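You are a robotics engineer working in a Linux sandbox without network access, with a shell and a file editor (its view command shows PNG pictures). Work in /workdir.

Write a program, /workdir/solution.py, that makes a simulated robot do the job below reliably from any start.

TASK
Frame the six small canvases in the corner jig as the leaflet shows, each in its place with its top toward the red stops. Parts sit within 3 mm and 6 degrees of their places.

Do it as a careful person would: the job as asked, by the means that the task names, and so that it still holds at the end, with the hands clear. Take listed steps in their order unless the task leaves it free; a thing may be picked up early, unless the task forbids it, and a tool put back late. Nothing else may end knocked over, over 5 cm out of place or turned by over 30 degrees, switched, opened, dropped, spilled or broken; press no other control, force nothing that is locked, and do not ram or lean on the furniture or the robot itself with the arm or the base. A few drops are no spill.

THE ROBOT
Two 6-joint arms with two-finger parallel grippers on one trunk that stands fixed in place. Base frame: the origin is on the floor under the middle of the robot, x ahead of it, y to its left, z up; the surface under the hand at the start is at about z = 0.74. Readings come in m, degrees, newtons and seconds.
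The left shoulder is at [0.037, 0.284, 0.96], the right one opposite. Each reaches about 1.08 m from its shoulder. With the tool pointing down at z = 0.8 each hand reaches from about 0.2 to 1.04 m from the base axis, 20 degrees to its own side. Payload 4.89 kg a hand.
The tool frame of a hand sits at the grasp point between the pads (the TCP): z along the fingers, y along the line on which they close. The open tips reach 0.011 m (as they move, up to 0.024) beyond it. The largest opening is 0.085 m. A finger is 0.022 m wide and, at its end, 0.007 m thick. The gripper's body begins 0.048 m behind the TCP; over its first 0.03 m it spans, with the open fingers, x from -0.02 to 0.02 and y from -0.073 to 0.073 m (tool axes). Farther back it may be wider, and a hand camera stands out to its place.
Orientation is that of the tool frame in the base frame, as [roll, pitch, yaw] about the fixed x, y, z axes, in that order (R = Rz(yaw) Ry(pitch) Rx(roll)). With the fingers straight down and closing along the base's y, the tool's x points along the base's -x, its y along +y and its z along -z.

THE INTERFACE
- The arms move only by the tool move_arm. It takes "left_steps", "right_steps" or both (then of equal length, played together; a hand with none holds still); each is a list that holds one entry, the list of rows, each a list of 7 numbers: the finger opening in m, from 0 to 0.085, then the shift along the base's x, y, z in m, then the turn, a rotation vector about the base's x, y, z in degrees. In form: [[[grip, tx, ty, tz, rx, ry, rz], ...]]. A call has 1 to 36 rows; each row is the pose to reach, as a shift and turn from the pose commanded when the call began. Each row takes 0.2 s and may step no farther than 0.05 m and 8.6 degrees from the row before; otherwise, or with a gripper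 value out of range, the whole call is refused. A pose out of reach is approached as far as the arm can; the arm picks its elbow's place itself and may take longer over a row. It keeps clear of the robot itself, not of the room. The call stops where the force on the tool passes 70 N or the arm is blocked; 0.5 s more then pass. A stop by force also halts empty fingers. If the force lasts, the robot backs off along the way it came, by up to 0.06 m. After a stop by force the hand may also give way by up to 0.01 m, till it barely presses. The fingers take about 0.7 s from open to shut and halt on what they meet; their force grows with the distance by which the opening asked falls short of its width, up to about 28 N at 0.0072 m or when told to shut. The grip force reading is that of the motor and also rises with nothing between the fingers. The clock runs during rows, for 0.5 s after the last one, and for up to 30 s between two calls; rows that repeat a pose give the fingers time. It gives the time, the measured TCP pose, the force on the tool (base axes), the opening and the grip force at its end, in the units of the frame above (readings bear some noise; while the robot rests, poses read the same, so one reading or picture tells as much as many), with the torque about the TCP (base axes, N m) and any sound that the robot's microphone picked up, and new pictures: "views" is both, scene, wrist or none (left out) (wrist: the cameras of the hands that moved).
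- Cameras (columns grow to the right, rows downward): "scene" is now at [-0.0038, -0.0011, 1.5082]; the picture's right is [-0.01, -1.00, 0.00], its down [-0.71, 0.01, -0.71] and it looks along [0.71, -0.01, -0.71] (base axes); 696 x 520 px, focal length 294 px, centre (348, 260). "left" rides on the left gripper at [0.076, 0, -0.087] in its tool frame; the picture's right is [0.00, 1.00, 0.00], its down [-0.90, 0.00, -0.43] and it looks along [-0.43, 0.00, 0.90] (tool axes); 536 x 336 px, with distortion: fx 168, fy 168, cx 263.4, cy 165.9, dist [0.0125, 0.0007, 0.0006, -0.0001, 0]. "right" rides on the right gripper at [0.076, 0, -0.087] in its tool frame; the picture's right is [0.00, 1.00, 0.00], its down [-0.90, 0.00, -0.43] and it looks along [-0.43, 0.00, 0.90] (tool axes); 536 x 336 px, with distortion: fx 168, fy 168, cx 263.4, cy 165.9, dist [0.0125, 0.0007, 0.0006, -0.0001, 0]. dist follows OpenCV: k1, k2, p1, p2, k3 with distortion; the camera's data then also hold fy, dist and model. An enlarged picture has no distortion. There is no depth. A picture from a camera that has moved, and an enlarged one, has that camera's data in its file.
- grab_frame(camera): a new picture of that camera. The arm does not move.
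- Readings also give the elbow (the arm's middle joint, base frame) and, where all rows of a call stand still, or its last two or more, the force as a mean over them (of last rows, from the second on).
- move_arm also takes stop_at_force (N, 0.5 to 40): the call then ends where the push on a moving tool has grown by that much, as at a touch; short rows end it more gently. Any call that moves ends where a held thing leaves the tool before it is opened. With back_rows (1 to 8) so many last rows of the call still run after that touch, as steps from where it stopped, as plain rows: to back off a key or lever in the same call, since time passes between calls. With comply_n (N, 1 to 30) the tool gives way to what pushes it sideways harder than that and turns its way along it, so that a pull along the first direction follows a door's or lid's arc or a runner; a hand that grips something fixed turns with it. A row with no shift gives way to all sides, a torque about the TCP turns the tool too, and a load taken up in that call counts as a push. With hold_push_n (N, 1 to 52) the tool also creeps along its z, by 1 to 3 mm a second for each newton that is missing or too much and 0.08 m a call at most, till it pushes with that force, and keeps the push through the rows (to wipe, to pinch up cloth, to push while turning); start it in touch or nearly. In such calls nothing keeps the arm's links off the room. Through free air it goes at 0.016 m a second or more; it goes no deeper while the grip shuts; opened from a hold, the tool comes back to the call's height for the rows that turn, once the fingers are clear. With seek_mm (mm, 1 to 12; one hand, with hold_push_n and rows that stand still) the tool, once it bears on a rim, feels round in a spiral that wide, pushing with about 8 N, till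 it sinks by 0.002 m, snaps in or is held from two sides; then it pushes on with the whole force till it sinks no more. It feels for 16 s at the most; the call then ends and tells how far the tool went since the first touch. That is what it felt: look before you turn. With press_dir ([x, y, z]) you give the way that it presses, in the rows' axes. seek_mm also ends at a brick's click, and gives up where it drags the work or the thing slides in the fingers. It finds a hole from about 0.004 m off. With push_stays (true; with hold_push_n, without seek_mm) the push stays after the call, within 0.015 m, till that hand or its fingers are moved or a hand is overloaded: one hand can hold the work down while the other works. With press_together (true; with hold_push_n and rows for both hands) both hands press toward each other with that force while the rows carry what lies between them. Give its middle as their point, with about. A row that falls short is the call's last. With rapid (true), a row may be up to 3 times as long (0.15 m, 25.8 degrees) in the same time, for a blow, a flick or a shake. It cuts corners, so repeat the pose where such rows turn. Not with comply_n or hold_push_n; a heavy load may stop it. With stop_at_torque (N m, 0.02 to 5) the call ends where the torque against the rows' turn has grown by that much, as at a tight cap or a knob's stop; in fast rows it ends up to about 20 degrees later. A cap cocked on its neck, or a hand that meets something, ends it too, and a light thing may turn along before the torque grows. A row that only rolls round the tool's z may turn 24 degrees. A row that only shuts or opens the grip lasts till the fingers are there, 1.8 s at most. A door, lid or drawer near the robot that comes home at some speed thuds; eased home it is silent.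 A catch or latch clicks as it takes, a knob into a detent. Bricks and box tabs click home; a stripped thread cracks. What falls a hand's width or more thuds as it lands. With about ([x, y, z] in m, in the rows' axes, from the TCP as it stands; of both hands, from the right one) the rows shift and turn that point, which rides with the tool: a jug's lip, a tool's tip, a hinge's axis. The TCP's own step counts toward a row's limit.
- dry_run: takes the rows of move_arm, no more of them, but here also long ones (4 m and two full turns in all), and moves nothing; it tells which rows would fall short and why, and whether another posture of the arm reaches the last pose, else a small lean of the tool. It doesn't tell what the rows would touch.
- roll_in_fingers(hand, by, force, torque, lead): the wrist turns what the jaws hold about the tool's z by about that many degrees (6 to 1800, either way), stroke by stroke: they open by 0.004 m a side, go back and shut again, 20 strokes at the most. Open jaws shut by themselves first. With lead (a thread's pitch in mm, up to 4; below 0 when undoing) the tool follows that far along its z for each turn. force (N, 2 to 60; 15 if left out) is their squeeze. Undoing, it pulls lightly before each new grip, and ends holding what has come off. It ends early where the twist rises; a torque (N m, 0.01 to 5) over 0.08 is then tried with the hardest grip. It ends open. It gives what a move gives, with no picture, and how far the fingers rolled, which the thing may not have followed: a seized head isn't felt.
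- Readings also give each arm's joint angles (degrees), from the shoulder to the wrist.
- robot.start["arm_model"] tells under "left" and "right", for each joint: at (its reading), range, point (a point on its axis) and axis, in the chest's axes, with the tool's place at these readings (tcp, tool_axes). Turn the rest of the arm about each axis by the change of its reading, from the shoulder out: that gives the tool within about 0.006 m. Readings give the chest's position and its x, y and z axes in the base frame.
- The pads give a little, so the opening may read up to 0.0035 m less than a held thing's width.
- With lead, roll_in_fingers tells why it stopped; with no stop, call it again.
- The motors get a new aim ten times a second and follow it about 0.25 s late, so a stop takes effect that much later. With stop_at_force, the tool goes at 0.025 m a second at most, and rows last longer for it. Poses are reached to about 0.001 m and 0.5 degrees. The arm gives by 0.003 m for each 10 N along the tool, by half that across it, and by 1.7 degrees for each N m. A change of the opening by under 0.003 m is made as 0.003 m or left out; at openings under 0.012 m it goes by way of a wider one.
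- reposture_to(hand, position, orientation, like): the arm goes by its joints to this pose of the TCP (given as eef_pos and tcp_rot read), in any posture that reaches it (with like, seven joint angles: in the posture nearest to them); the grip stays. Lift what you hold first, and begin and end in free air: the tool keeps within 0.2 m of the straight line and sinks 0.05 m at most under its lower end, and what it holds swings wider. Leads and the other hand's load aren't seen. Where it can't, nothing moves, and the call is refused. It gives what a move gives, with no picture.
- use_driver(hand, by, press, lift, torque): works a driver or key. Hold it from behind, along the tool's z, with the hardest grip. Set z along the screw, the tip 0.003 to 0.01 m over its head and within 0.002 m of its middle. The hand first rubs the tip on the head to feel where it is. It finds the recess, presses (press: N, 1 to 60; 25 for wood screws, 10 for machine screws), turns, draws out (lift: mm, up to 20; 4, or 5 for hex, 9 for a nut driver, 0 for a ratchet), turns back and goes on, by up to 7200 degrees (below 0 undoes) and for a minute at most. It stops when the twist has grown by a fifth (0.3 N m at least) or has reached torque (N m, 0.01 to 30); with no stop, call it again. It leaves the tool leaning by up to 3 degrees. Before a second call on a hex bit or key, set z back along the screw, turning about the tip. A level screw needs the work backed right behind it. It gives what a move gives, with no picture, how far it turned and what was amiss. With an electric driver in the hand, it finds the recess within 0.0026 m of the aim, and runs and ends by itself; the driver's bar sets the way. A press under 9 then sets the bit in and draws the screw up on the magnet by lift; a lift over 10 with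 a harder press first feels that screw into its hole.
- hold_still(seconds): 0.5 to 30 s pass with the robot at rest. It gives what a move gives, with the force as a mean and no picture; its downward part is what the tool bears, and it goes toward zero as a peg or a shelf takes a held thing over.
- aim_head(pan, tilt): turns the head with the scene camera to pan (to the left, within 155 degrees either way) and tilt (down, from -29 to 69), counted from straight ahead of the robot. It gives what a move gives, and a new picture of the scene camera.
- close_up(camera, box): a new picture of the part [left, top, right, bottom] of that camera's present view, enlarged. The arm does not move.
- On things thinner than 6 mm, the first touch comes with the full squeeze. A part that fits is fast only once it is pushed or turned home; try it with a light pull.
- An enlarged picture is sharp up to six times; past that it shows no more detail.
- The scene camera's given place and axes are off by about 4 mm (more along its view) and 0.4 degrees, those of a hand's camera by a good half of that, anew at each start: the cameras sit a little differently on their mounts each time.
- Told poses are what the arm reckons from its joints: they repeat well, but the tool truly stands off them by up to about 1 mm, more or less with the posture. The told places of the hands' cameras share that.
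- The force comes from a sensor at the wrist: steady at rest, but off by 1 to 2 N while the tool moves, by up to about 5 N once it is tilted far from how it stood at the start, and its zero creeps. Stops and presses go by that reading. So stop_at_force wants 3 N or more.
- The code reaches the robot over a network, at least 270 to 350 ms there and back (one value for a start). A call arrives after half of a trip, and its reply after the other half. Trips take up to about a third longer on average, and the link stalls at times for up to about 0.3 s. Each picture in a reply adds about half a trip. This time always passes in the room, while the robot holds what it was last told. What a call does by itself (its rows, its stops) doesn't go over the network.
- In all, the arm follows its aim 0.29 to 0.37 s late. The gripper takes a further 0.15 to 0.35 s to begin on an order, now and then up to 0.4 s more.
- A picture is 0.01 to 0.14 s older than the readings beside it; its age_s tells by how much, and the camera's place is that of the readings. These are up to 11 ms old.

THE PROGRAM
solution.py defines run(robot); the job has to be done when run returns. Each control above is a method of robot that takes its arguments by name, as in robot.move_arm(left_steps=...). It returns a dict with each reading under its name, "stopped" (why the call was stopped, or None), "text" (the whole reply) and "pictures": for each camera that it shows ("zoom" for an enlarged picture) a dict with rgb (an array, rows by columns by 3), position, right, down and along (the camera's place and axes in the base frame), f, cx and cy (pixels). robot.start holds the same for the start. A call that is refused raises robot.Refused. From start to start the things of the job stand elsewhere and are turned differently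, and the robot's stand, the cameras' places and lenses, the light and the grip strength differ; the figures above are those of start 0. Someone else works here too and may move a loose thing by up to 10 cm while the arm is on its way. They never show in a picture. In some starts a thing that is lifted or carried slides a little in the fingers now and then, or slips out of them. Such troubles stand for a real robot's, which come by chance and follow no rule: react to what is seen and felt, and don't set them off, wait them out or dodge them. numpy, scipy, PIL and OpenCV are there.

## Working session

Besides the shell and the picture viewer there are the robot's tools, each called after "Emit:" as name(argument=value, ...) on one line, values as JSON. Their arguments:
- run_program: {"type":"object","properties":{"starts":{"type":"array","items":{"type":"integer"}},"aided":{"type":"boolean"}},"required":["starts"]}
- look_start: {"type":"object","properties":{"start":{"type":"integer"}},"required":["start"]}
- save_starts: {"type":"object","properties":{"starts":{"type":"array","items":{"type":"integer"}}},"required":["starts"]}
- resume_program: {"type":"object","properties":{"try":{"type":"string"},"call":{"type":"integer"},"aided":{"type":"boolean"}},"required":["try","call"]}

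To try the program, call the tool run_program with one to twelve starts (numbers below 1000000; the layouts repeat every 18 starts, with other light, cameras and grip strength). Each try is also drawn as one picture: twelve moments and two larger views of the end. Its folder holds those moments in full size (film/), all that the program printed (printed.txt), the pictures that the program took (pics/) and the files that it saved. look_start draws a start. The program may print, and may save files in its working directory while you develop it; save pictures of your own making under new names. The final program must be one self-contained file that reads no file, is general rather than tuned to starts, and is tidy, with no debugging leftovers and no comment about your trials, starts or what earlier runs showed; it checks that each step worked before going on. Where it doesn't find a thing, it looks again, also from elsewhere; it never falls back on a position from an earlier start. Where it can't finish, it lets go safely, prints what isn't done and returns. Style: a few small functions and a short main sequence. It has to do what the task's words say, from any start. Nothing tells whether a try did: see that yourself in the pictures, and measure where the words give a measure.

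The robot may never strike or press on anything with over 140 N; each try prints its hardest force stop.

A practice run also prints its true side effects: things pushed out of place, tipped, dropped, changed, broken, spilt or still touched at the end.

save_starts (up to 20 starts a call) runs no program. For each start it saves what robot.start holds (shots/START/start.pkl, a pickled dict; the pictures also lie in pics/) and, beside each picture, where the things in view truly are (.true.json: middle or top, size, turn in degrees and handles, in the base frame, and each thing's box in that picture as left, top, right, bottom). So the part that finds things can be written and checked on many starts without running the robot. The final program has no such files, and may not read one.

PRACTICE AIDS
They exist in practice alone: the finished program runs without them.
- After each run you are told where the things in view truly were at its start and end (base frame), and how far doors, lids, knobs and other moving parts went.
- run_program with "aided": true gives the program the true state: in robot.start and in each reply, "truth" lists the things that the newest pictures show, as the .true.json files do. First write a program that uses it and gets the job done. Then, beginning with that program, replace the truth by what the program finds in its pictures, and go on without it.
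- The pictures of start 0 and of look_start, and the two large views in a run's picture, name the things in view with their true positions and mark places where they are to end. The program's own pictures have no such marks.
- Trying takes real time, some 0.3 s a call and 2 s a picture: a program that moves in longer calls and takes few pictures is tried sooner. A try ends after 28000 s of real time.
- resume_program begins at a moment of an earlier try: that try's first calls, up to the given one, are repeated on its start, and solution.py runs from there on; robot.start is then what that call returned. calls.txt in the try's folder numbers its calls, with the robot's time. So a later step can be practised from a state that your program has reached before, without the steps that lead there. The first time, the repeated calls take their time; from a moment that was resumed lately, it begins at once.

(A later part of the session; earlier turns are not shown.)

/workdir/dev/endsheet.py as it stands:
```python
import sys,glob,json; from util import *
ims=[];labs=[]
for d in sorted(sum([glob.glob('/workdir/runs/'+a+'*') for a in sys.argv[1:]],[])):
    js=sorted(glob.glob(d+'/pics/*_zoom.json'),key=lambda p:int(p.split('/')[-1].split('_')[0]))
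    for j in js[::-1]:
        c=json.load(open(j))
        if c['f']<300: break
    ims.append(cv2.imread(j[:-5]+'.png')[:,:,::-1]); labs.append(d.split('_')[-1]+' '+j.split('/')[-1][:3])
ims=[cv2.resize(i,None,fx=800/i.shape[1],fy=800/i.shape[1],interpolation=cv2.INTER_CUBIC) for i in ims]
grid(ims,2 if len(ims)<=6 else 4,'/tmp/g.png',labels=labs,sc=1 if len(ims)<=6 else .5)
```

Emit:
run_program(starts=[154,155,156,157,158,159,160,161,162,163,164,165])

```text
start 154: the program ran to its end; ended at 829 s after 463 calls; force stops 0; side effects: none; picture: runs/055_start154/film.png
truly, at the start (base frame, m): long frame bar middle [0.673, 0.074, 0.752], turned 1.0 degrees; short frame bar middle [0.878, 0.303, 0.752], turned -65.0 degrees; long frame bar middle [0.668, -0.277, 0.752], turned 2.0 degrees; short frame bar middle [0.63, -0.37, 0.752], turned 2.0 degrees; bow tie key middle [0.576, -0.196, 0.747], turned -176.0 degrees; bow tie key middle [0.526, -0.3, 0.747], turned 107.0 degrees; bow tie key middle [0.781, 0.222, 0.747], turned -112.0 degrees; bow tie key middle [0.585, 0.152, 0.747], turned 147.0 degrees; mounting batten middle [0.636, 0.284, 0.748], turned 4.0 degrees; mounting batten middle [0.649, -0.523, 0.748], turned 1.0 degrees; dandelion canvas middle [0.888, -0.332, 0.751], turned -3.0 degrees; zebra canvas middle [0.841, -0.443, 0.748], turned -169.0 degrees; ladybird canvas middle [0.738, 0.381, 0.751], turned -107.0 degrees; leopard canvas middle [0.645, 0.402, 0.748], turned -24.0 degrees; ginkgo canvas middle [0.996, -0.361, 0.748], turned -41.0 degrees; knot canvas middle [0.696, 0.188, 0.75], turned -107.0 degrees
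truly, at the end (base frame, m): long frame bar middle [0.636, -0.105, 0.761], turned -90.0 degrees; short frame bar middle [0.716, -0.01, 0.761], turned 180.0 degrees; long frame bar middle [0.794, -0.105, 0.761], turned 90.0 degrees; short frame bar middle [0.715, -0.2, 0.761], turned 0.0 degrees; bow tie key middle [0.786, -0.192, 0.756], turned -135.0 degrees; bow tie key middle [0.644, -0.018, 0.756], turned -137.0 degrees; bow tie key middle [0.786, -0.018, 0.756], turned 135.0 degrees; mounting batten middle [0.673, -0.105, 0.765], turned -90.0 degrees; mounting batten middle [0.758, -0.105, 0.765], turned 90.0 degrees; dandelion canvas middle [0.758, -0.039, 0.776], turned -90.0 degrees; zebra canvas middle [0.757, -0.105, 0.773], turned -90.0 degrees; ladybird canvas middle [0.758, -0.171, 0.776], turned -90.0 degrees; leopard canvas middle [0.673, -0.039, 0.773], turned -90.0 degrees; ginkgo canvas middle [0.673, -0.105, 0.773], turned -90.0 degrees; knot canvas middle [0.672, -0.171, 0.775], turned -90.0 degrees
All six canvases are framed.

start 155: the program ran to its end; ended at 1103 s after 536 calls; force stops 0; side effects: none; picture: runs/055_start155/film.png
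truly, at the start (base frame, m): long frame bar middle [0.66, 0.09, 0.752], turned -1.0 degrees; short frame bar middle [0.684, 0.159, 0.752], turned 1.0 degrees; long frame bar middle [0.659, -0.307, 0.752], turned 1.0 degrees; short frame bar middle [0.665, -0.371, 0.752], turned 0.0 degrees; bow tie key middle [0.856, -0.465, 0.747], turned -162.0 degrees; bow tie key middle [0.834, -0.298, 0.747], turned 38.0 degrees; bow tie key middle [0.989, 0.331, 0.747], turned -19.0 degrees; bow tie key middle [0.698, 0.304, 0.747], turned -49.0 degrees; mounting batten middle [0.648, 0.236, 0.748], turned 4.0 degrees; mounting batten middle [0.63, -0.483, 0.748], turned -1.0 degrees; dandelion canvas middle [0.788, -0.529, 0.751], turned -25.0 degrees; zebra canvas middle [0.838, -0.358, 0.748], turned -87.0 degrees; ladybird canvas middle [0.72, 0.377, 0.751], turned 50.0 degrees; leopard canvas middle [0.893, 0.259, 0.748], turned 60.0 degrees; ginkgo canvas middle [0.95, -0.431, 0.748], turned -44.0 degrees; knot canvas middle [0.843, 0.173, 0.75], turned -89.0 degrees
truly, at the end (base frame, m): long frame bar middle [0.636, -0.105, 0.761], turned -90.0 degrees; short frame bar middle [0.716, -0.01, 0.761], turned 180.0 degrees; long frame bar middle [0.794, -0.105, 0.761], turned 90.0 degrees; short frame bar middle [0.715, -0.2, 0.761], turned 0.0 degrees; bow tie key middle [0.644, -0.018, 0.756], turned -136.0 degrees; bow tie key middle [0.786, -0.192, 0.756], turned 44.0 degrees; bow tie key middle [0.644, -0.192, 0.756], turned -43.0 degrees; bow tie key middle [0.786, -0.018, 0.756], turned -45.0 degrees; mounting batten middle [0.673, -0.104, 0.765], turned -90.0 degrees; mounting batten middle [0.757, -0.104, 0.765], turned 90.0 degrees; dandelion canvas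 middle [0.757, -0.038, 0.776], turned -90.0 degrees; zebra canvas middle [0.757, -0.104, 0.773], turned -90.0 degrees; ladybird canvas middle [0.757, -0.17, 0.776], turned -90.0 degrees; leopard canvas middle [0.673, -0.038, 0.773], turned -90.0 degrees; ginkgo canvas middle [0.673, -0.105, 0.773], turned -90.0 degrees; knot canvas middle [0.673, -0.171, 0.775], turned -90.0 degrees
Setback: the right arm did not arrive: stopped in row 17 (right hand): the held thing left the tool; the commanded pose is now the measured one
All six canvases are framed.

start 156: the program ran to its end; ended at 908 s after 488 calls; force stops 0; side effects: none; picture: runs/055_start156/film.png
truly, at the start (base frame, m): long frame bar middle [0.77, 0.087, 0.752], turned -1.0 degrees; short frame bar middle [0.717, 0.185, 0.752], turned 4.0 degrees; long frame bar middle [0.603, -0.183, 0.752], turned 93.0 degrees; short frame bar middle [0.747, -0.303, 0.752], turned 28.0 degrees; bow tie key middle [0.745, -0.537, 0.747], turned -96.0 degrees; bow tie key middle [0.591, -0.543, 0.747], turned -162.0 degrees; bow tie key middle [0.791, 0.264, 0.747], turned 75.0 degrees; bow tie key middle [0.932, 0.184, 0.747], turned 130.0 degrees; mounting batten middle [0.634, 0.378, 0.748], turned -79.0 degrees; mounting batten middle [0.74, -0.421, 0.748], turned 3.0 degrees; dandelion canvas middle [0.85, -0.515, 0.751], turned -140.0 degrees; zebra canvas middle [0.899, -0.345, 0.748], turned -93.0 degrees; ladybird canvas middle [0.892, 0.249, 0.751], turned 74.0 degrees; leopard canvas middle [0.918, 0.346, 0.748], turned -26.0 degrees; ginkgo canvas middle [0.989, -0.414, 0.748], turned -90.0 degrees; knot canvas middle [0.803, 0.397, 0.75], turned -65.0 degrees
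truly, at the end (base frame, m): long frame bar middle [0.686, -0.105, 0.761], turned -90.0 degrees; short frame bar middle [0.765, -0.01, 0.761], turned 180.0 degrees; long frame bar middle [0.844, -0.105, 0.761], turned 90.0 degrees; short frame bar middle [0.765, -0.199, 0.761], turned 0.0 degrees; bow tie key middle [0.694, -0.018, 0.756], turned 44.0 degrees; bow tie key middle [0.836, -0.018, 0.756], turned 135.0 degrees; mounting batten middle [0.723, -0.104, 0.765], turned -90.0 degrees; mounting batten middle [0.807, -0.104, 0.765], turned 90.0 degrees; dandelion canvas middle [0.807, -0.038, 0.776], turned -90.0 degrees; zebra canvas middle [0.807, -0.104, 0.773], turned -90.0 degrees; ladybird canvas middle [0.807, -0.17, 0.776], turned -90.0 degrees; leopard canvas middle [0.722, -0.038, 0.773], turned -90.0 degrees; ginkgo canvas middle [0.723, -0.104, 0.773], turned -90.0 degrees; knot canvas middle [0.722, -0.17, 0.775], turned -90.0 degrees
All six canvases are framed.

start 157: the program ran to its end; ended at 958 s after 518 calls; force stops 0; side effects: none; picture: runs/055_start157/film.png
truly, at the start (base frame, m): long frame bar middle [0.703, 0.08, 0.752], turned -4.0 degrees; short frame bar middle [0.583, -0.138, 0.752], turned -88.0 degrees; long frame bar middle [0.718, -0.337, 0.752], turned -7.0 degrees; short frame bar middle [0.703, -0.433, 0.752], turned 2.0 degrees; bow tie key middle [0.798, -0.611, 0.747], turned -170.0 degrees; bow tie key middle [1.089, -0.467, 0.747], turned -162.0 degrees; bow tie key middle [0.92, 0.271, 0.747], turned 115.0 degrees; bow tie key middle [0.819, 0.277, 0.747], turned -85.0 degrees; mounting batten middle [0.736, 0.199, 0.748], turned 5.0 degrees; mounting batten middle [0.741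, -0.519, 0.748], turned -5.0 degrees; dandelion canvas middle [0.905, -0.566, 0.751], turned -85.0 degrees; zebra canvas middle [1.007, -0.492, 0.748], turned 42.0 degrees; ladybird canvas middle [0.983, 0.125, 0.751], turned 40.0 degrees; leopard canvas middle [0.718, 0.304, 0.748], turned 108.0 degrees; ginkgo canvas middle [0.874, -0.435, 0.748], turned -106.0 degrees; knot canvas middle [0.885, 0.1, 0.75], turned -95.0 degrees
truly, at the end (base frame, m): long frame bar middle [0.686, -0.155, 0.761], turned -90.0 degrees; short frame bar middle [0.764, -0.06, 0.761], turned -180.0 degrees; long frame bar middle [0.844, -0.155, 0.761], turned 90.0 degrees; short frame bar middle [0.765, -0.25, 0.761], turned 0.0 degrees; bow tie key middle [0.694, -0.242, 0.756], turned 135.0 degrees; bow tie key middle [0.836, -0.068, 0.756], turned 135.0 degrees; bow tie key middle [0.694, -0.068, 0.756], turned -134.0 degrees; mounting batten middle [0.723, -0.155, 0.765], turned -90.0 degrees; mounting batten middle [0.806, -0.154, 0.765], turned 90.0 degrees; dandelion canvas middle [0.806, -0.088, 0.776], turned -90.0 degrees; zebra canvas middle [0.807, -0.154, 0.773], turned 90.0 degrees; ladybird canvas middle [0.807, -0.22, 0.776], turned -90.0 degrees; leopard canvas middle [0.723, -0.089, 0.773], turned -90.0 degrees; ginkgo canvas middle [0.722, -0.155, 0.773], turned -90.0 degrees; knot canvas middle [0.723, -0.221, 0.775], turned -90.0 degrees
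All six canvases are framed.

start 158: the program ran to its end; ended at 905 s after 482 calls; force stops 0; side effects: none; picture: runs/055_start158/film.png
truly, at the start (base frame, m): long frame bar middle [0.552, -0.011, 0.752], turned 1.0 degrees; short frame bar middle [0.565, 0.058, 0.752], turned 1.0 degrees; long frame bar middle [0.546, -0.368, 0.752], turned 0.0 degrees; short frame bar middle [0.556, -0.456, 0.752], turned -4.0 degrees; bow tie key middle [0.706, -0.402, 0.747], turned -16.0 degrees; bow tie key middle [0.424, -0.555, 0.747], turned 139.0 degrees; bow tie key middle [0.849, 0.089, 0.747], turned -28.0 degrees; bow tie key middle [0.548, 0.283, 0.747], turned 172.0 degrees; mounting batten middle [0.548, 0.172, 0.748], turned 17.0 degrees; mounting batten middle [0.565, -0.55, 0.748], turned 0.0 degrees; dandelion canvas middle [0.474, -0.637, 0.751], turned 142.0 degrees; zebra canvas middle [0.847, -0.477, 0.748], turned 176.0 degrees; ladybird canvas middle [0.739, 0.146, 0.751], turned 89.0 degrees; leopard canvas middle [0.712, 0.27, 0.748], turned -21.0 degrees; ginkgo canvas middle [0.765, -0.586, 0.748], turned 106.0 degrees; knot canvas middle [0.725, -0.008, 0.75], turned -168.0 degrees
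truly, at the end (base frame, m): long frame bar middle [0.536, -0.206, 0.761], turned -90.0 degrees; short frame bar middle [0.615, -0.11, 0.761], turned 180.0 degrees; long frame bar middle [0.694, -0.206, 0.761], turned 90.0 degrees; short frame bar middle [0.615, -0.3, 0.761], turned 0.0 degrees; bow tie key middle [0.686, -0.293, 0.756], turned 45.0 degrees; bow tie key middle [0.686, -0.119, 0.756], turned -47.0 degrees; bow tie key middle [0.544, -0.292, 0.756], turned 136.0 degrees; mounting batten middle [0.573, -0.205, 0.765], turned -90.0 degrees; mounting batten middle [0.657, -0.205, 0.765], turned 90.0 degrees; dandelion canvas middle [0.658, -0.139, 0.776], turned -90.0 degrees; zebra canvas middle [0.657, -0.205, 0.773], turned -90.0 degrees; ladybird canvas middle [0.656, -0.271, 0.776], turned -90.0 degrees; leopard canvas middle [0.573, -0.139, 0.773], turned -90.0 degrees; ginkgo canvas middle [0.573, -0.205, 0.773], turned -90.0 degrees; knot canvas middle [0.573, -0.271, 0.775], turned -90.0 degrees
Setback: the left arm did not arrive: stopped in row 11 (left hand): the held thing left the tool; the commanded pose is now the measured one
All six canvases are framed.

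start 159: the program ran to its end; ended at 862 s after 473 calls; force stops 0; side effects: none; picture: runs/055_start159/film.png
truly, at the start (base frame, m): long frame bar middle [0.645, 0.066, 0.752], turned 3.0 degrees; short frame bar middle [0.663, 0.149, 0.752], turned -2.0 degrees; long frame bar middle [0.646, -0.303, 0.752], turned -3.0 degrees; short frame bar middle [0.656, -0.379, 0.752], turned -4.0 degrees; bow tie key middle [0.727, -0.516, 0.747], turned -176.0 degrees; bow tie key middle [0.655, -0.511, 0.747], turned -35.0 degrees; bow tie key middle [0.796, 0.098, 0.747], turned 75.0 degrees; bow tie key middle [0.559, 0.303, 0.747], turned 17.0 degrees; mounting batten middle [0.635, 0.236, 0.748], turned -1.0 degrees; mounting batten middle [0.682, -0.455, 0.748], turned 2.0 degrees; dandelion canvas middle [0.815, -0.312, 0.751], turned 2.0 degrees; zebra canvas middle [0.982, -0.413, 0.748], turned 98.0 degrees; ladybird canvas middle [0.662, 0.364, 0.751], turned 96.0 degrees; leopard canvas middle [0.839, 0.301, 0.748], turned 100.0 degrees; ginkgo canvas middle [0.871, -0.395, 0.748], turned -101.0 degrees; knot canvas middle [0.822, 0.181, 0.75], turned -42.0 degrees
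truly, at the end (base frame, m): long frame bar middle [0.636, -0.105, 0.761], turned -90.0 degrees; short frame bar middle [0.715, -0.01, 0.761], turned -180.0 degrees; long frame bar middle [0.794, -0.105, 0.761], turned 90.0 degrees; short frame bar middle [0.715, -0.2, 0.761], turned 0.0 degrees; bow tie key middle [0.786, -0.192, 0.756], turned -135.0 degrees; bow tie key middle [0.644, -0.192, 0.756], turned -45.0 degrees; bow tie key middle [0.644, -0.018, 0.756], turned 45.0 degrees; bow tie key middle [0.786, -0.018, 0.756], turned -44.0 degrees; mounting batten middle [0.673, -0.106, 0.765], turned -90.0 degrees; mounting batten middle [0.757, -0.105, 0.765], turned 90.0 degrees; dandelion canvas middle [0.757, -0.039, 0.776], turned -90.0 degrees; zebra canvas middle [0.756, -0.105, 0.773], turned 90.0 degrees; ladybird canvas middle [0.756, -0.171, 0.776], turned -90.0 degrees; leopard canvas middle [0.673, -0.04, 0.773], turned -90.0 degrees; ginkgo canvas middle [0.672, -0.106, 0.773], turned -90.0 degrees; knot canvas middle [0.672, -0.172, 0.775], turned -90.0 degrees
All six canvases are framed.

start 160: the program ran to its end; ended at 922 s after 511 calls; force stops 0; side effects: none; picture: runs/055_start160/film.png
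truly, at the start (base frame, m): long frame bar middle [0.597, -0.043, 0.752], turned -85.0 degrees; short frame bar middle [0.705, 0.139, 0.752], turned -4.0 degrees; long frame bar middle [0.715, -0.305, 0.752], turned -3.0 degrees; short frame bar middle [0.715, -0.371, 0.752], turned 0.0 degrees; bow tie key middle [0.603, -0.243, 0.747], turned 73.0 degrees; bow tie key middle [0.806, -0.554, 0.747], turned 48.0 degrees; bow tie key middle [0.682, 0.329, 0.747], turned -66.0 degrees; bow tie key middle [0.597, 0.289, 0.747], turned 157.0 degrees; mounting batten middle [0.722, 0.436, 0.748], turned -153.0 degrees; mounting batten middle [0.693, -0.452, 0.748], turned 2.0 degrees; dandelion canvas middle [0.982, -0.511, 0.751], turned 30.0 degrees; zebra canvas middle [0.946, -0.339, 0.748], turned -102.0 degrees; ladybird canvas middle [0.788, 0.274, 0.751], turned 73.0 degrees; leopard canvas middle [1.073, 0.365, 0.748], turned 60.0 degrees; ginkgo canvas middle [0.881, -0.434, 0.748], turned -79.0 degrees; knot canvas middle [0.913, 0.269, 0.75], turned -7.0 degrees
truly, at the end (base frame, m): long frame bar middle [0.686, -0.105, 0.761], turned -90.0 degrees; short frame bar middle [0.765, -0.01, 0.761], turned 180.0 degrees; long frame bar middle [0.844, -0.105, 0.761], turned 90.0 degrees; short frame bar middle [0.765, -0.2, 0.761], turned 0.0 degrees; bow tie key middle [0.694, -0.192, 0.756], turned 135.0 degrees; bow tie key middle [0.694, -0.018, 0.756], turned -135.0 degrees; bow tie key middle [0.836, -0.018, 0.756], turned 135.0 degrees; mounting batten middle [0.722, -0.105, 0.765], turned 90.0 degrees; mounting batten middle [0.807, -0.105, 0.765], turned 90.0 degrees; dandelion canvas middle [0.808, -0.039, 0.776], turned -90.0 degrees; zebra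 canvas middle [0.807, -0.105, 0.773], turned -90.0 degrees; ladybird canvas middle [0.807, -0.171, 0.776], turned -90.0 degrees; leopard canvas middle [0.723, -0.038, 0.773], turned -90.0 degrees; ginkgo canvas middle [0.722, -0.105, 0.773], turned -90.0 degrees; knot canvas middle [0.722, -0.171, 0.775], turned -90.0 degrees
All six canvases are framed.

start 161: the program ran to its end; ended at 1185 s after 584 calls; force stops 0; side effects: none; picture: runs/055_start161/film.png
truly, at the start (base frame, m): long frame bar middle [0.591, 0.079, 0.752], turned 9.0 degrees; short frame bar middle [0.543, 0.178, 0.752], turned 8.0 degrees; long frame bar middle [0.625, -0.291, 0.752], turned 173.0 degrees; short frame bar middle [0.594, -0.367, 0.752], turned 0.0 degrees; bow tie key middle [0.452, -0.491, 0.747], turned 170.0 degrees; bow tie key middle [0.705, -0.536, 0.747], turned -42.0 degrees; bow tie key middle [0.679, 0.278, 0.747], turned 48.0 degrees; bow tie key middle [0.654, 0.328, 0.747], turned -71.0 degrees; mounting batten middle [0.472, 0.376, 0.748], turned 86.0 degrees; mounting batten middle [0.612, -0.445, 0.748], turned 5.0 degrees; dandelion canvas middle [0.802, -0.498, 0.751], turned -70.0 degrees; zebra canvas middle [0.827, -0.392, 0.748], turned -42.0 degrees; ladybird canvas middle [0.758, 0.303, 0.751], turned -54.0 degrees; leopard canvas middle [0.619, 0.422, 0.748], turned 133.0 degrees; ginkgo canvas middle [0.53, -0.54, 0.748], turned -66.0 degrees; knot canvas middle [0.81, 0.197, 0.75], turned 92.0 degrees
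truly, at the end (base frame, m): long frame bar middle [0.536, -0.105, 0.761], turned -90.0 degrees; short frame bar middle [0.616, -0.01, 0.761], turned -180.0 degrees; long frame bar middle [0.694, -0.105, 0.761], turned 90.0 degrees; short frame bar middle [0.616, -0.2, 0.761], turned 0.0 degrees; bow tie key middle [0.544, -0.192, 0.756], turned -43.0 degrees; bow tie key middle [0.545, -0.018, 0.756], turned 44.0 degrees; bow tie key middle [0.687, -0.018, 0.756], turned -45.0 degrees; mounting batten middle [0.574, -0.105, 0.765], turned 90.0 degrees; mounting batten middle [0.658, -0.105, 0.765], turned 90.0 degrees; dandelion canvas middle [0.658, -0.039, 0.776], turned -90.0 degrees; zebra canvas middle [0.657, -0.105, 0.773], turned -90.0 degrees; ladybird canvas middle [0.658, -0.171, 0.776], turned -90.0 degrees; leopard canvas middle [0.574, -0.039, 0.773], turned -90.0 degrees; ginkgo canvas middle [0.574, -0.105, 0.773], turned -90.0 degrees; knot canvas middle [0.574, -0.171, 0.775], turned -90.0 degrees
Setback: the left arm did not arrive: stopped in row 5 (left hand): the held thing left the tool; the commanded pose is now the measured one
Setback: the right arm did not arrive: stopped in row 1 (right hand): the held thing left the tool; the commanded pose is now the measured one
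Setback: the bow tie key is not where it was seen
All six canvases are framed.

start 162: the program ran to its end; ended at 1017 s after 548 calls; force stops 0; side effects: none; picture: runs/055_start162/film.png
truly, at the start (base frame, m): long frame bar middle [0.71, 0.083, 0.752], turned 7.0 degrees; short frame bar middle [0.673, 0.181, 0.752], turned 174.0 degrees; long frame bar middle [0.689, -0.301, 0.752], turned 0.0 degrees; short frame bar middle [0.681, -0.373, 0.752], turned 176.0 degrees; bow tie key middle [0.615, -0.209, 0.747], turned 29.0 degrees; bow tie key middle [0.993, -0.44, 0.747], turned -18.0 degrees; bow tie key middle [0.823, 0.147, 0.747], turned -176.0 degrees; bow tie key middle [0.88, 0.119, 0.747], turned -103.0 degrees; mounting batten middle [0.696, 0.382, 0.748], turned 143.0 degrees; mounting batten middle [0.717, -0.462, 0.748], turned 11.0 degrees; dandelion canvas middle [0.946, -0.51, 0.751], turned -99.0 degrees; zebra canvas middle [0.881, -0.336, 0.748], turned -103.0 degrees; ladybird canvas middle [0.976, 0.234, 0.751], turned -10.0 degrees; leopard canvas middle [0.939, 0.361, 0.748], turned 149.0 degrees; ginkgo canvas middle [0.895, -0.432, 0.748], turned -87.0 degrees; knot canvas middle [0.867, 0.262, 0.75], turned 72.0 degrees
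truly, at the end (base frame, m): long frame bar middle [0.686, -0.104, 0.761], turned -90.0 degrees; short frame bar middle [0.766, -0.2, 0.761], turned 0.0 degrees; long frame bar middle [0.844, -0.104, 0.761], turned 90.0 degrees; short frame bar middle [0.765, -0.01, 0.761], turned 180.0 degrees; bow tie key middle [0.837, -0.191, 0.756], turned 46.0 degrees; bow tie key middle [0.695, -0.191, 0.756], turned -45.0 degrees; bow tie key middle [0.836, -0.018, 0.756], turned 136.0 degrees; bow tie key middle [0.694, -0.017, 0.756], turned -137.0 degrees; mounting batten middle [0.723, -0.105, 0.765], turned 90.0 degrees; mounting batten middle [0.807, -0.104, 0.765], turned 90.0 degrees; dandelion canvas middle [0.807, -0.038, 0.776], turned -90.0 degrees; zebra canvas middle [0.807, -0.104, 0.773], turned -90.0 degrees; ladybird canvas middle [0.807, -0.17, 0.776], turned -90.0 degrees; leopard canvas middle [0.723, -0.039, 0.773], turned -90.0 degrees; ginkgo canvas middle [0.723, -0.105, 0.773], turned -90.0 degrees; knot canvas middle [0.724, -0.171, 0.775], turned -90.0 degrees
Setback: the left arm did not arrive: stopped in row 3 (left hand): the held thing left the tool; the commanded pose is now the measured one
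Setback: the short bar is not where it was seen
Setback: the canvas was not gripped
All six canvases are framed.

start 163: the program ran to its end; ended at 964 s after 520 calls; force stops 0; side effects: none; picture: runs/055_start163/film.png
truly, at the start (base frame, m): long frame bar middle [0.555, -0.007, 0.752], turned 0.0 degrees; short frame bar middle [0.571, 0.062, 0.752], turned 4.0 degrees; long frame bar middle [0.565, -0.398, 0.752], turned 0.0 degrees; short frame bar middle [0.549, -0.481, 0.752], turned 2.0 degrees; bow tie key middle [0.459, -0.352, 0.747], turned -156.0 degrees; bow tie key middle [0.707, -0.536, 0.747], turned 43.0 degrees; bow tie key middle [0.447, 0.231, 0.747], turned -123.0 degrees; bow tie key middle [0.522, 0.134, 0.747], turned -49.0 degrees; mounting batten middle [0.722, 0.22, 0.748], turned 70.0 degrees; mounting batten middle [0.548, -0.56, 0.748], turned -4.0 degrees; dandelion canvas middle [0.657, -0.636, 0.751], turned 92.0 degrees; zebra canvas middle [0.448, -0.282, 0.748], turned 47.0 degrees; ladybird canvas middle [0.714, -0.006, 0.751], turned 0.0 degrees; leopard canvas middle [0.514, 0.315, 0.748], turned -174.0 degrees; ginkgo canvas middle [0.866, -0.591, 0.748], turned -131.0 degrees; knot canvas middle [0.845, 0.089, 0.75], turned 4.0 degrees
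truly, at the end (base frame, m): long frame bar middle [0.536, -0.205, 0.761], turned -90.0 degrees; short frame bar middle [0.616, -0.11, 0.761], turned 180.0 degrees; long frame bar middle [0.694, -0.205, 0.761], turned 90.0 degrees; short frame bar middle [0.616, -0.3, 0.761], turned 0.0 degrees; bow tie key middle [0.544, -0.118, 0.756], turned -137.0 degrees; bow tie key middle [0.686, -0.118, 0.756], turned -45.0 degrees; mounting batten middle [0.657, -0.206, 0.765], turned 90.0 degrees; mounting batten middle [0.574, -0.206, 0.765], turned 90.0 degrees; dandelion canvas middle [0.657, -0.14, 0.776], turned -90.0 degrees; zebra canvas middle [0.657, -0.206, 0.773], turned 90.0 degrees; ladybird canvas middle [0.658, -0.272, 0.776], turned -90.0 degrees; leopard canvas middle [0.574, -0.14, 0.773], turned -90.0 degrees; ginkgo canvas middle [0.574, -0.206, 0.773], turned -90.0 degrees; knot canvas middle [0.574, -0.272, 0.775], turned -90.0 degrees
Setback: the short bar does not go in
Setback: the short bar is not where it was seen
Setback: the left arm did not arrive: stopped in row 10 (left hand): the held thing left the tool; the commanded pose is now the measured one
All six canvases are framed.

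start 164: the program ran to its end; ended at 949 s after 512 calls; force stops 0; side effects: none; picture: runs/055_start164/film.png
truly, at the start (base frame, m): long frame bar middle [0.562, -0.066, 0.752], turned 89.0 degrees; short frame bar middle [0.67, 0.168, 0.752], turned -72.0 degrees; long frame bar middle [0.657, -0.303, 0.752], turned -4.0 degrees; short frame bar middle [0.665, -0.371, 0.752], turned 0.0 degrees; bow tie key middle [0.886, -0.52, 0.747], turned -138.0 degrees; bow tie key middle [0.748, -0.559, 0.747], turned 51.0 degrees; bow tie key middle [0.662, 0.372, 0.747], turned -26.0 degrees; bow tie key middle [0.706, 0.333, 0.747], turned 108.0 degrees; mounting batten middle [0.876, 0.399, 0.748], turned 11.0 degrees; mounting batten middle [0.664, -0.472, 0.748], turned 6.0 degrees; dandelion canvas middle [0.983, -0.507, 0.751], turned -133.0 degrees; zebra canvas middle [0.853, -0.415, 0.748], turned -144.0 degrees; ladybird canvas middle [0.953, 0.256, 0.751], turned -88.0 degrees; leopard canvas middle [0.795, 0.219, 0.748], turned 29.0 degrees; ginkgo canvas middle [0.982, -0.389, 0.748], turned -14.0 degrees; knot canvas middle [0.793, 0.119, 0.75], turned -112.0 degrees
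truly, at the end (base frame, m): long frame bar middle [0.636, -0.105, 0.761], turned -90.0 degrees; short frame bar middle [0.715, -0.011, 0.761], turned 180.0 degrees; long frame bar middle [0.794, -0.105, 0.761], turned 90.0 degrees; short frame bar middle [0.715, -0.2, 0.761], turned 0.0 degrees; bow tie key middle [0.644, -0.192, 0.756], turned -45.0 degrees; bow tie key middle [0.786, -0.192, 0.756], turned 45.0 degrees; bow tie key middle [0.786, -0.018, 0.756], turned -45.0 degrees; bow tie key middle [0.644, -0.018, 0.756], turned 44.0 degrees; mounting batten middle [0.757, -0.106, 0.765], turned -90.0 degrees; mounting batten middle [0.672, -0.106, 0.765], turned 90.0 degrees; dandelion canvas middle [0.757, -0.04, 0.776], turned -90.0 degrees; zebra canvas middle [0.756, -0.106, 0.773], turned -90.0 degrees; ladybird canvas middle [0.756, -0.172, 0.776], turned -90.0 degrees; leopard canvas middle [0.672, -0.04, 0.773], turned -90.0 degrees; ginkgo canvas middle [0.672, -0.106, 0.773], turned -90.0 degrees; knot canvas middle [0.672, -0.172, 0.775], turned -90.0 degrees
All six canvases are framed.

start 165: the program ran to its end; ended at 953 s after 506 calls; force stops 0; side effects: none; picture: runs/055_start165/film.png
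truly, at the start (base frame, m): long frame bar middle [0.73, 0.084, 0.752], turned 5.0 degrees; short frame bar middle [0.699, 0.162, 0.752], turned 4.0 degrees; long frame bar middle [0.716, -0.275, 0.752], turned 6.0 degrees; short frame bar middle [0.674, -0.375, 0.752], turned -3.0 degrees; bow tie key middle [0.863, -0.306, 0.747], turned -116.0 degrees; bow tie key middle [0.995, 0.187, 0.747], turned -13.0 degrees; bow tie key middle [0.597, 0.234, 0.747], turned 22.0 degrees; mounting batten middle [0.695, 0.325, 0.748], turned 83.0 degrees; mounting batten middle [0.701, -0.461, 0.748], turned 2.0 degrees; dandelion canvas middle [0.739, -0.54, 0.751], turned -98.0 degrees; zebra canvas middle [0.888, -0.388, 0.748], turned 3.0 degrees; ladybird canvas middle [1.038, 0.264, 0.751], turned -145.0 degrees; leopard canvas middle [0.898, 0.21, 0.748], turned 27.0 degrees; ginkgo canvas middle [1.045, -0.442, 0.748], turned 146.0 degrees; knot canvas middle [0.804, 0.377, 0.75], turned 154.0 degrees; teal t-shirt middle [0.722, 0.624, 0.766], its own corners (two of the hem, then the upper outer ends) [[0.74, 0.616, 0.741], [0.706, 0.675, 0.741], [0.684, 0.711, 0.745], [0.788, 0.551, 0.741]], the middle of its top edge [0.722, 0.739, 0.741], 24% lying open
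truly, at the end (base frame, m): long frame bar middle [0.686, -0.105, 0.761], turned -90.0 degrees; short frame bar middle [0.765, -0.01, 0.761], turned 180.0 degrees; long frame bar middle [0.844, -0.105, 0.761], turned 90.0 degrees; short frame bar middle [0.765, -0.2, 0.761], turned 0.0 degrees; bow tie key middle [0.836, -0.192, 0.756], turned -135.0 degrees; bow tie key middle [0.694, -0.192, 0.756], turned -44.0 degrees; bow tie key middle [0.836, -0.018, 0.756], turned -45.0 degrees; bow tie key middle [0.694, -0.018, 0.756], turned 45.0 degrees; mounting batten middle [0.723, -0.105, 0.765], turned 90.0 degrees; mounting batten middle [0.807, -0.104, 0.765], turned 90.0 degrees; dandelion canvas middle [0.807, -0.038, 0.776], turned -90.0 degrees; zebra canvas middle [0.807, -0.104, 0.773], turned 90.0 degrees; ladybird canvas middle [0.807, -0.17, 0.776], turned -90.0 degrees; leopard canvas middle [0.723, -0.038, 0.773], turned -90.0 degrees; ginkgo canvas middle [0.722, -0.105, 0.773], turned -90.0 degrees; knot canvas middle [0.723, -0.171, 0.775], turned -90.0 degrees
All six canvases are framed.
```

```bash
cd /workdir/dev && cp ../solution.py final_run055.py && cp p*.py old7/ && python3 keysheet.py 055_start154:0.715,-0.105 055_start155:0.715,-0.105 055_start156:0.765,-0.105 055_start157:0.765,-0.155 055_start158:0.615,-0.205 055_start159:0.715,-0.105 055_start160:0.765,-0.105 055_start161:0.615,-0.105 055_start162:0.765,-0.105 055_start163:0.615,-0.205 055_start164:0.715,-0.105 055_start165:0.765,-0.105 && python3 -c "
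import cv2; i=cv2.imread('/tmp/g.png'); cv2.imwrite('/tmp/k1.png',cv2.resize(i,None,fx=.6,fy=.6,interpolation=cv2.INTER_AREA))" && python3 endsheet.py 055 && python3 -c "
import cv2; i=cv2.imread('/tmp/g.png'); cv2.imwrite('/tmp/e.png',cv2.resize(i,None,fx=.75,fy=.75,interpolation=cv2.INTER_AREA))"; cat ../runs/055_start*/printed.txt | cut -c1-48 | sort | uniq -c; grep -c "DBG\|pickle\|imwrite" ../solution.py
```

```text
     12 All six canvases are framed.
      1 Setback: the bow tie key is not where it was see
      1 Setback: the canvas was not gripped
      4 Setback: the left arm did not arrive: stopped in
      2 Setback: the right arm did not arrive: stopped i
      1 Setback: the short bar does not go in
      2 Setback: the short bar is not where it was seen
0
```

View /tmp/k1.png

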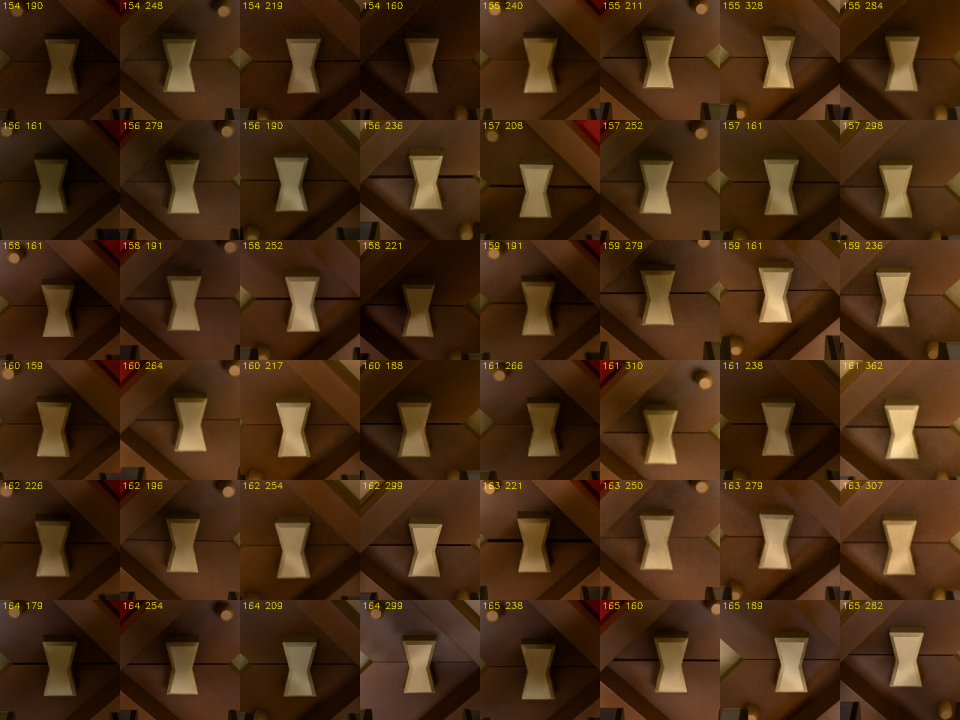

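View /tmp/e.png

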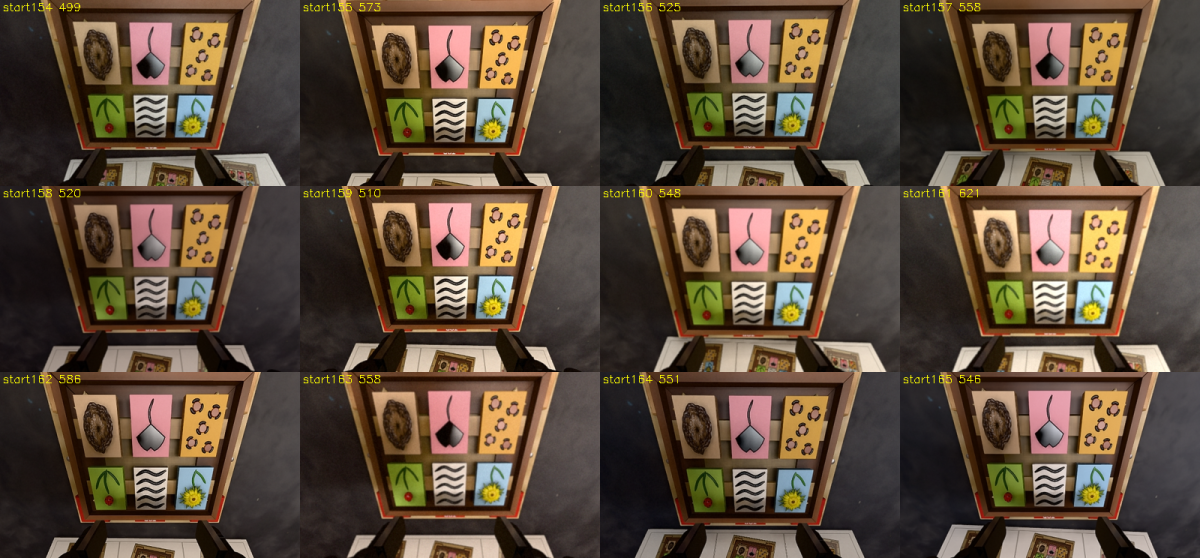

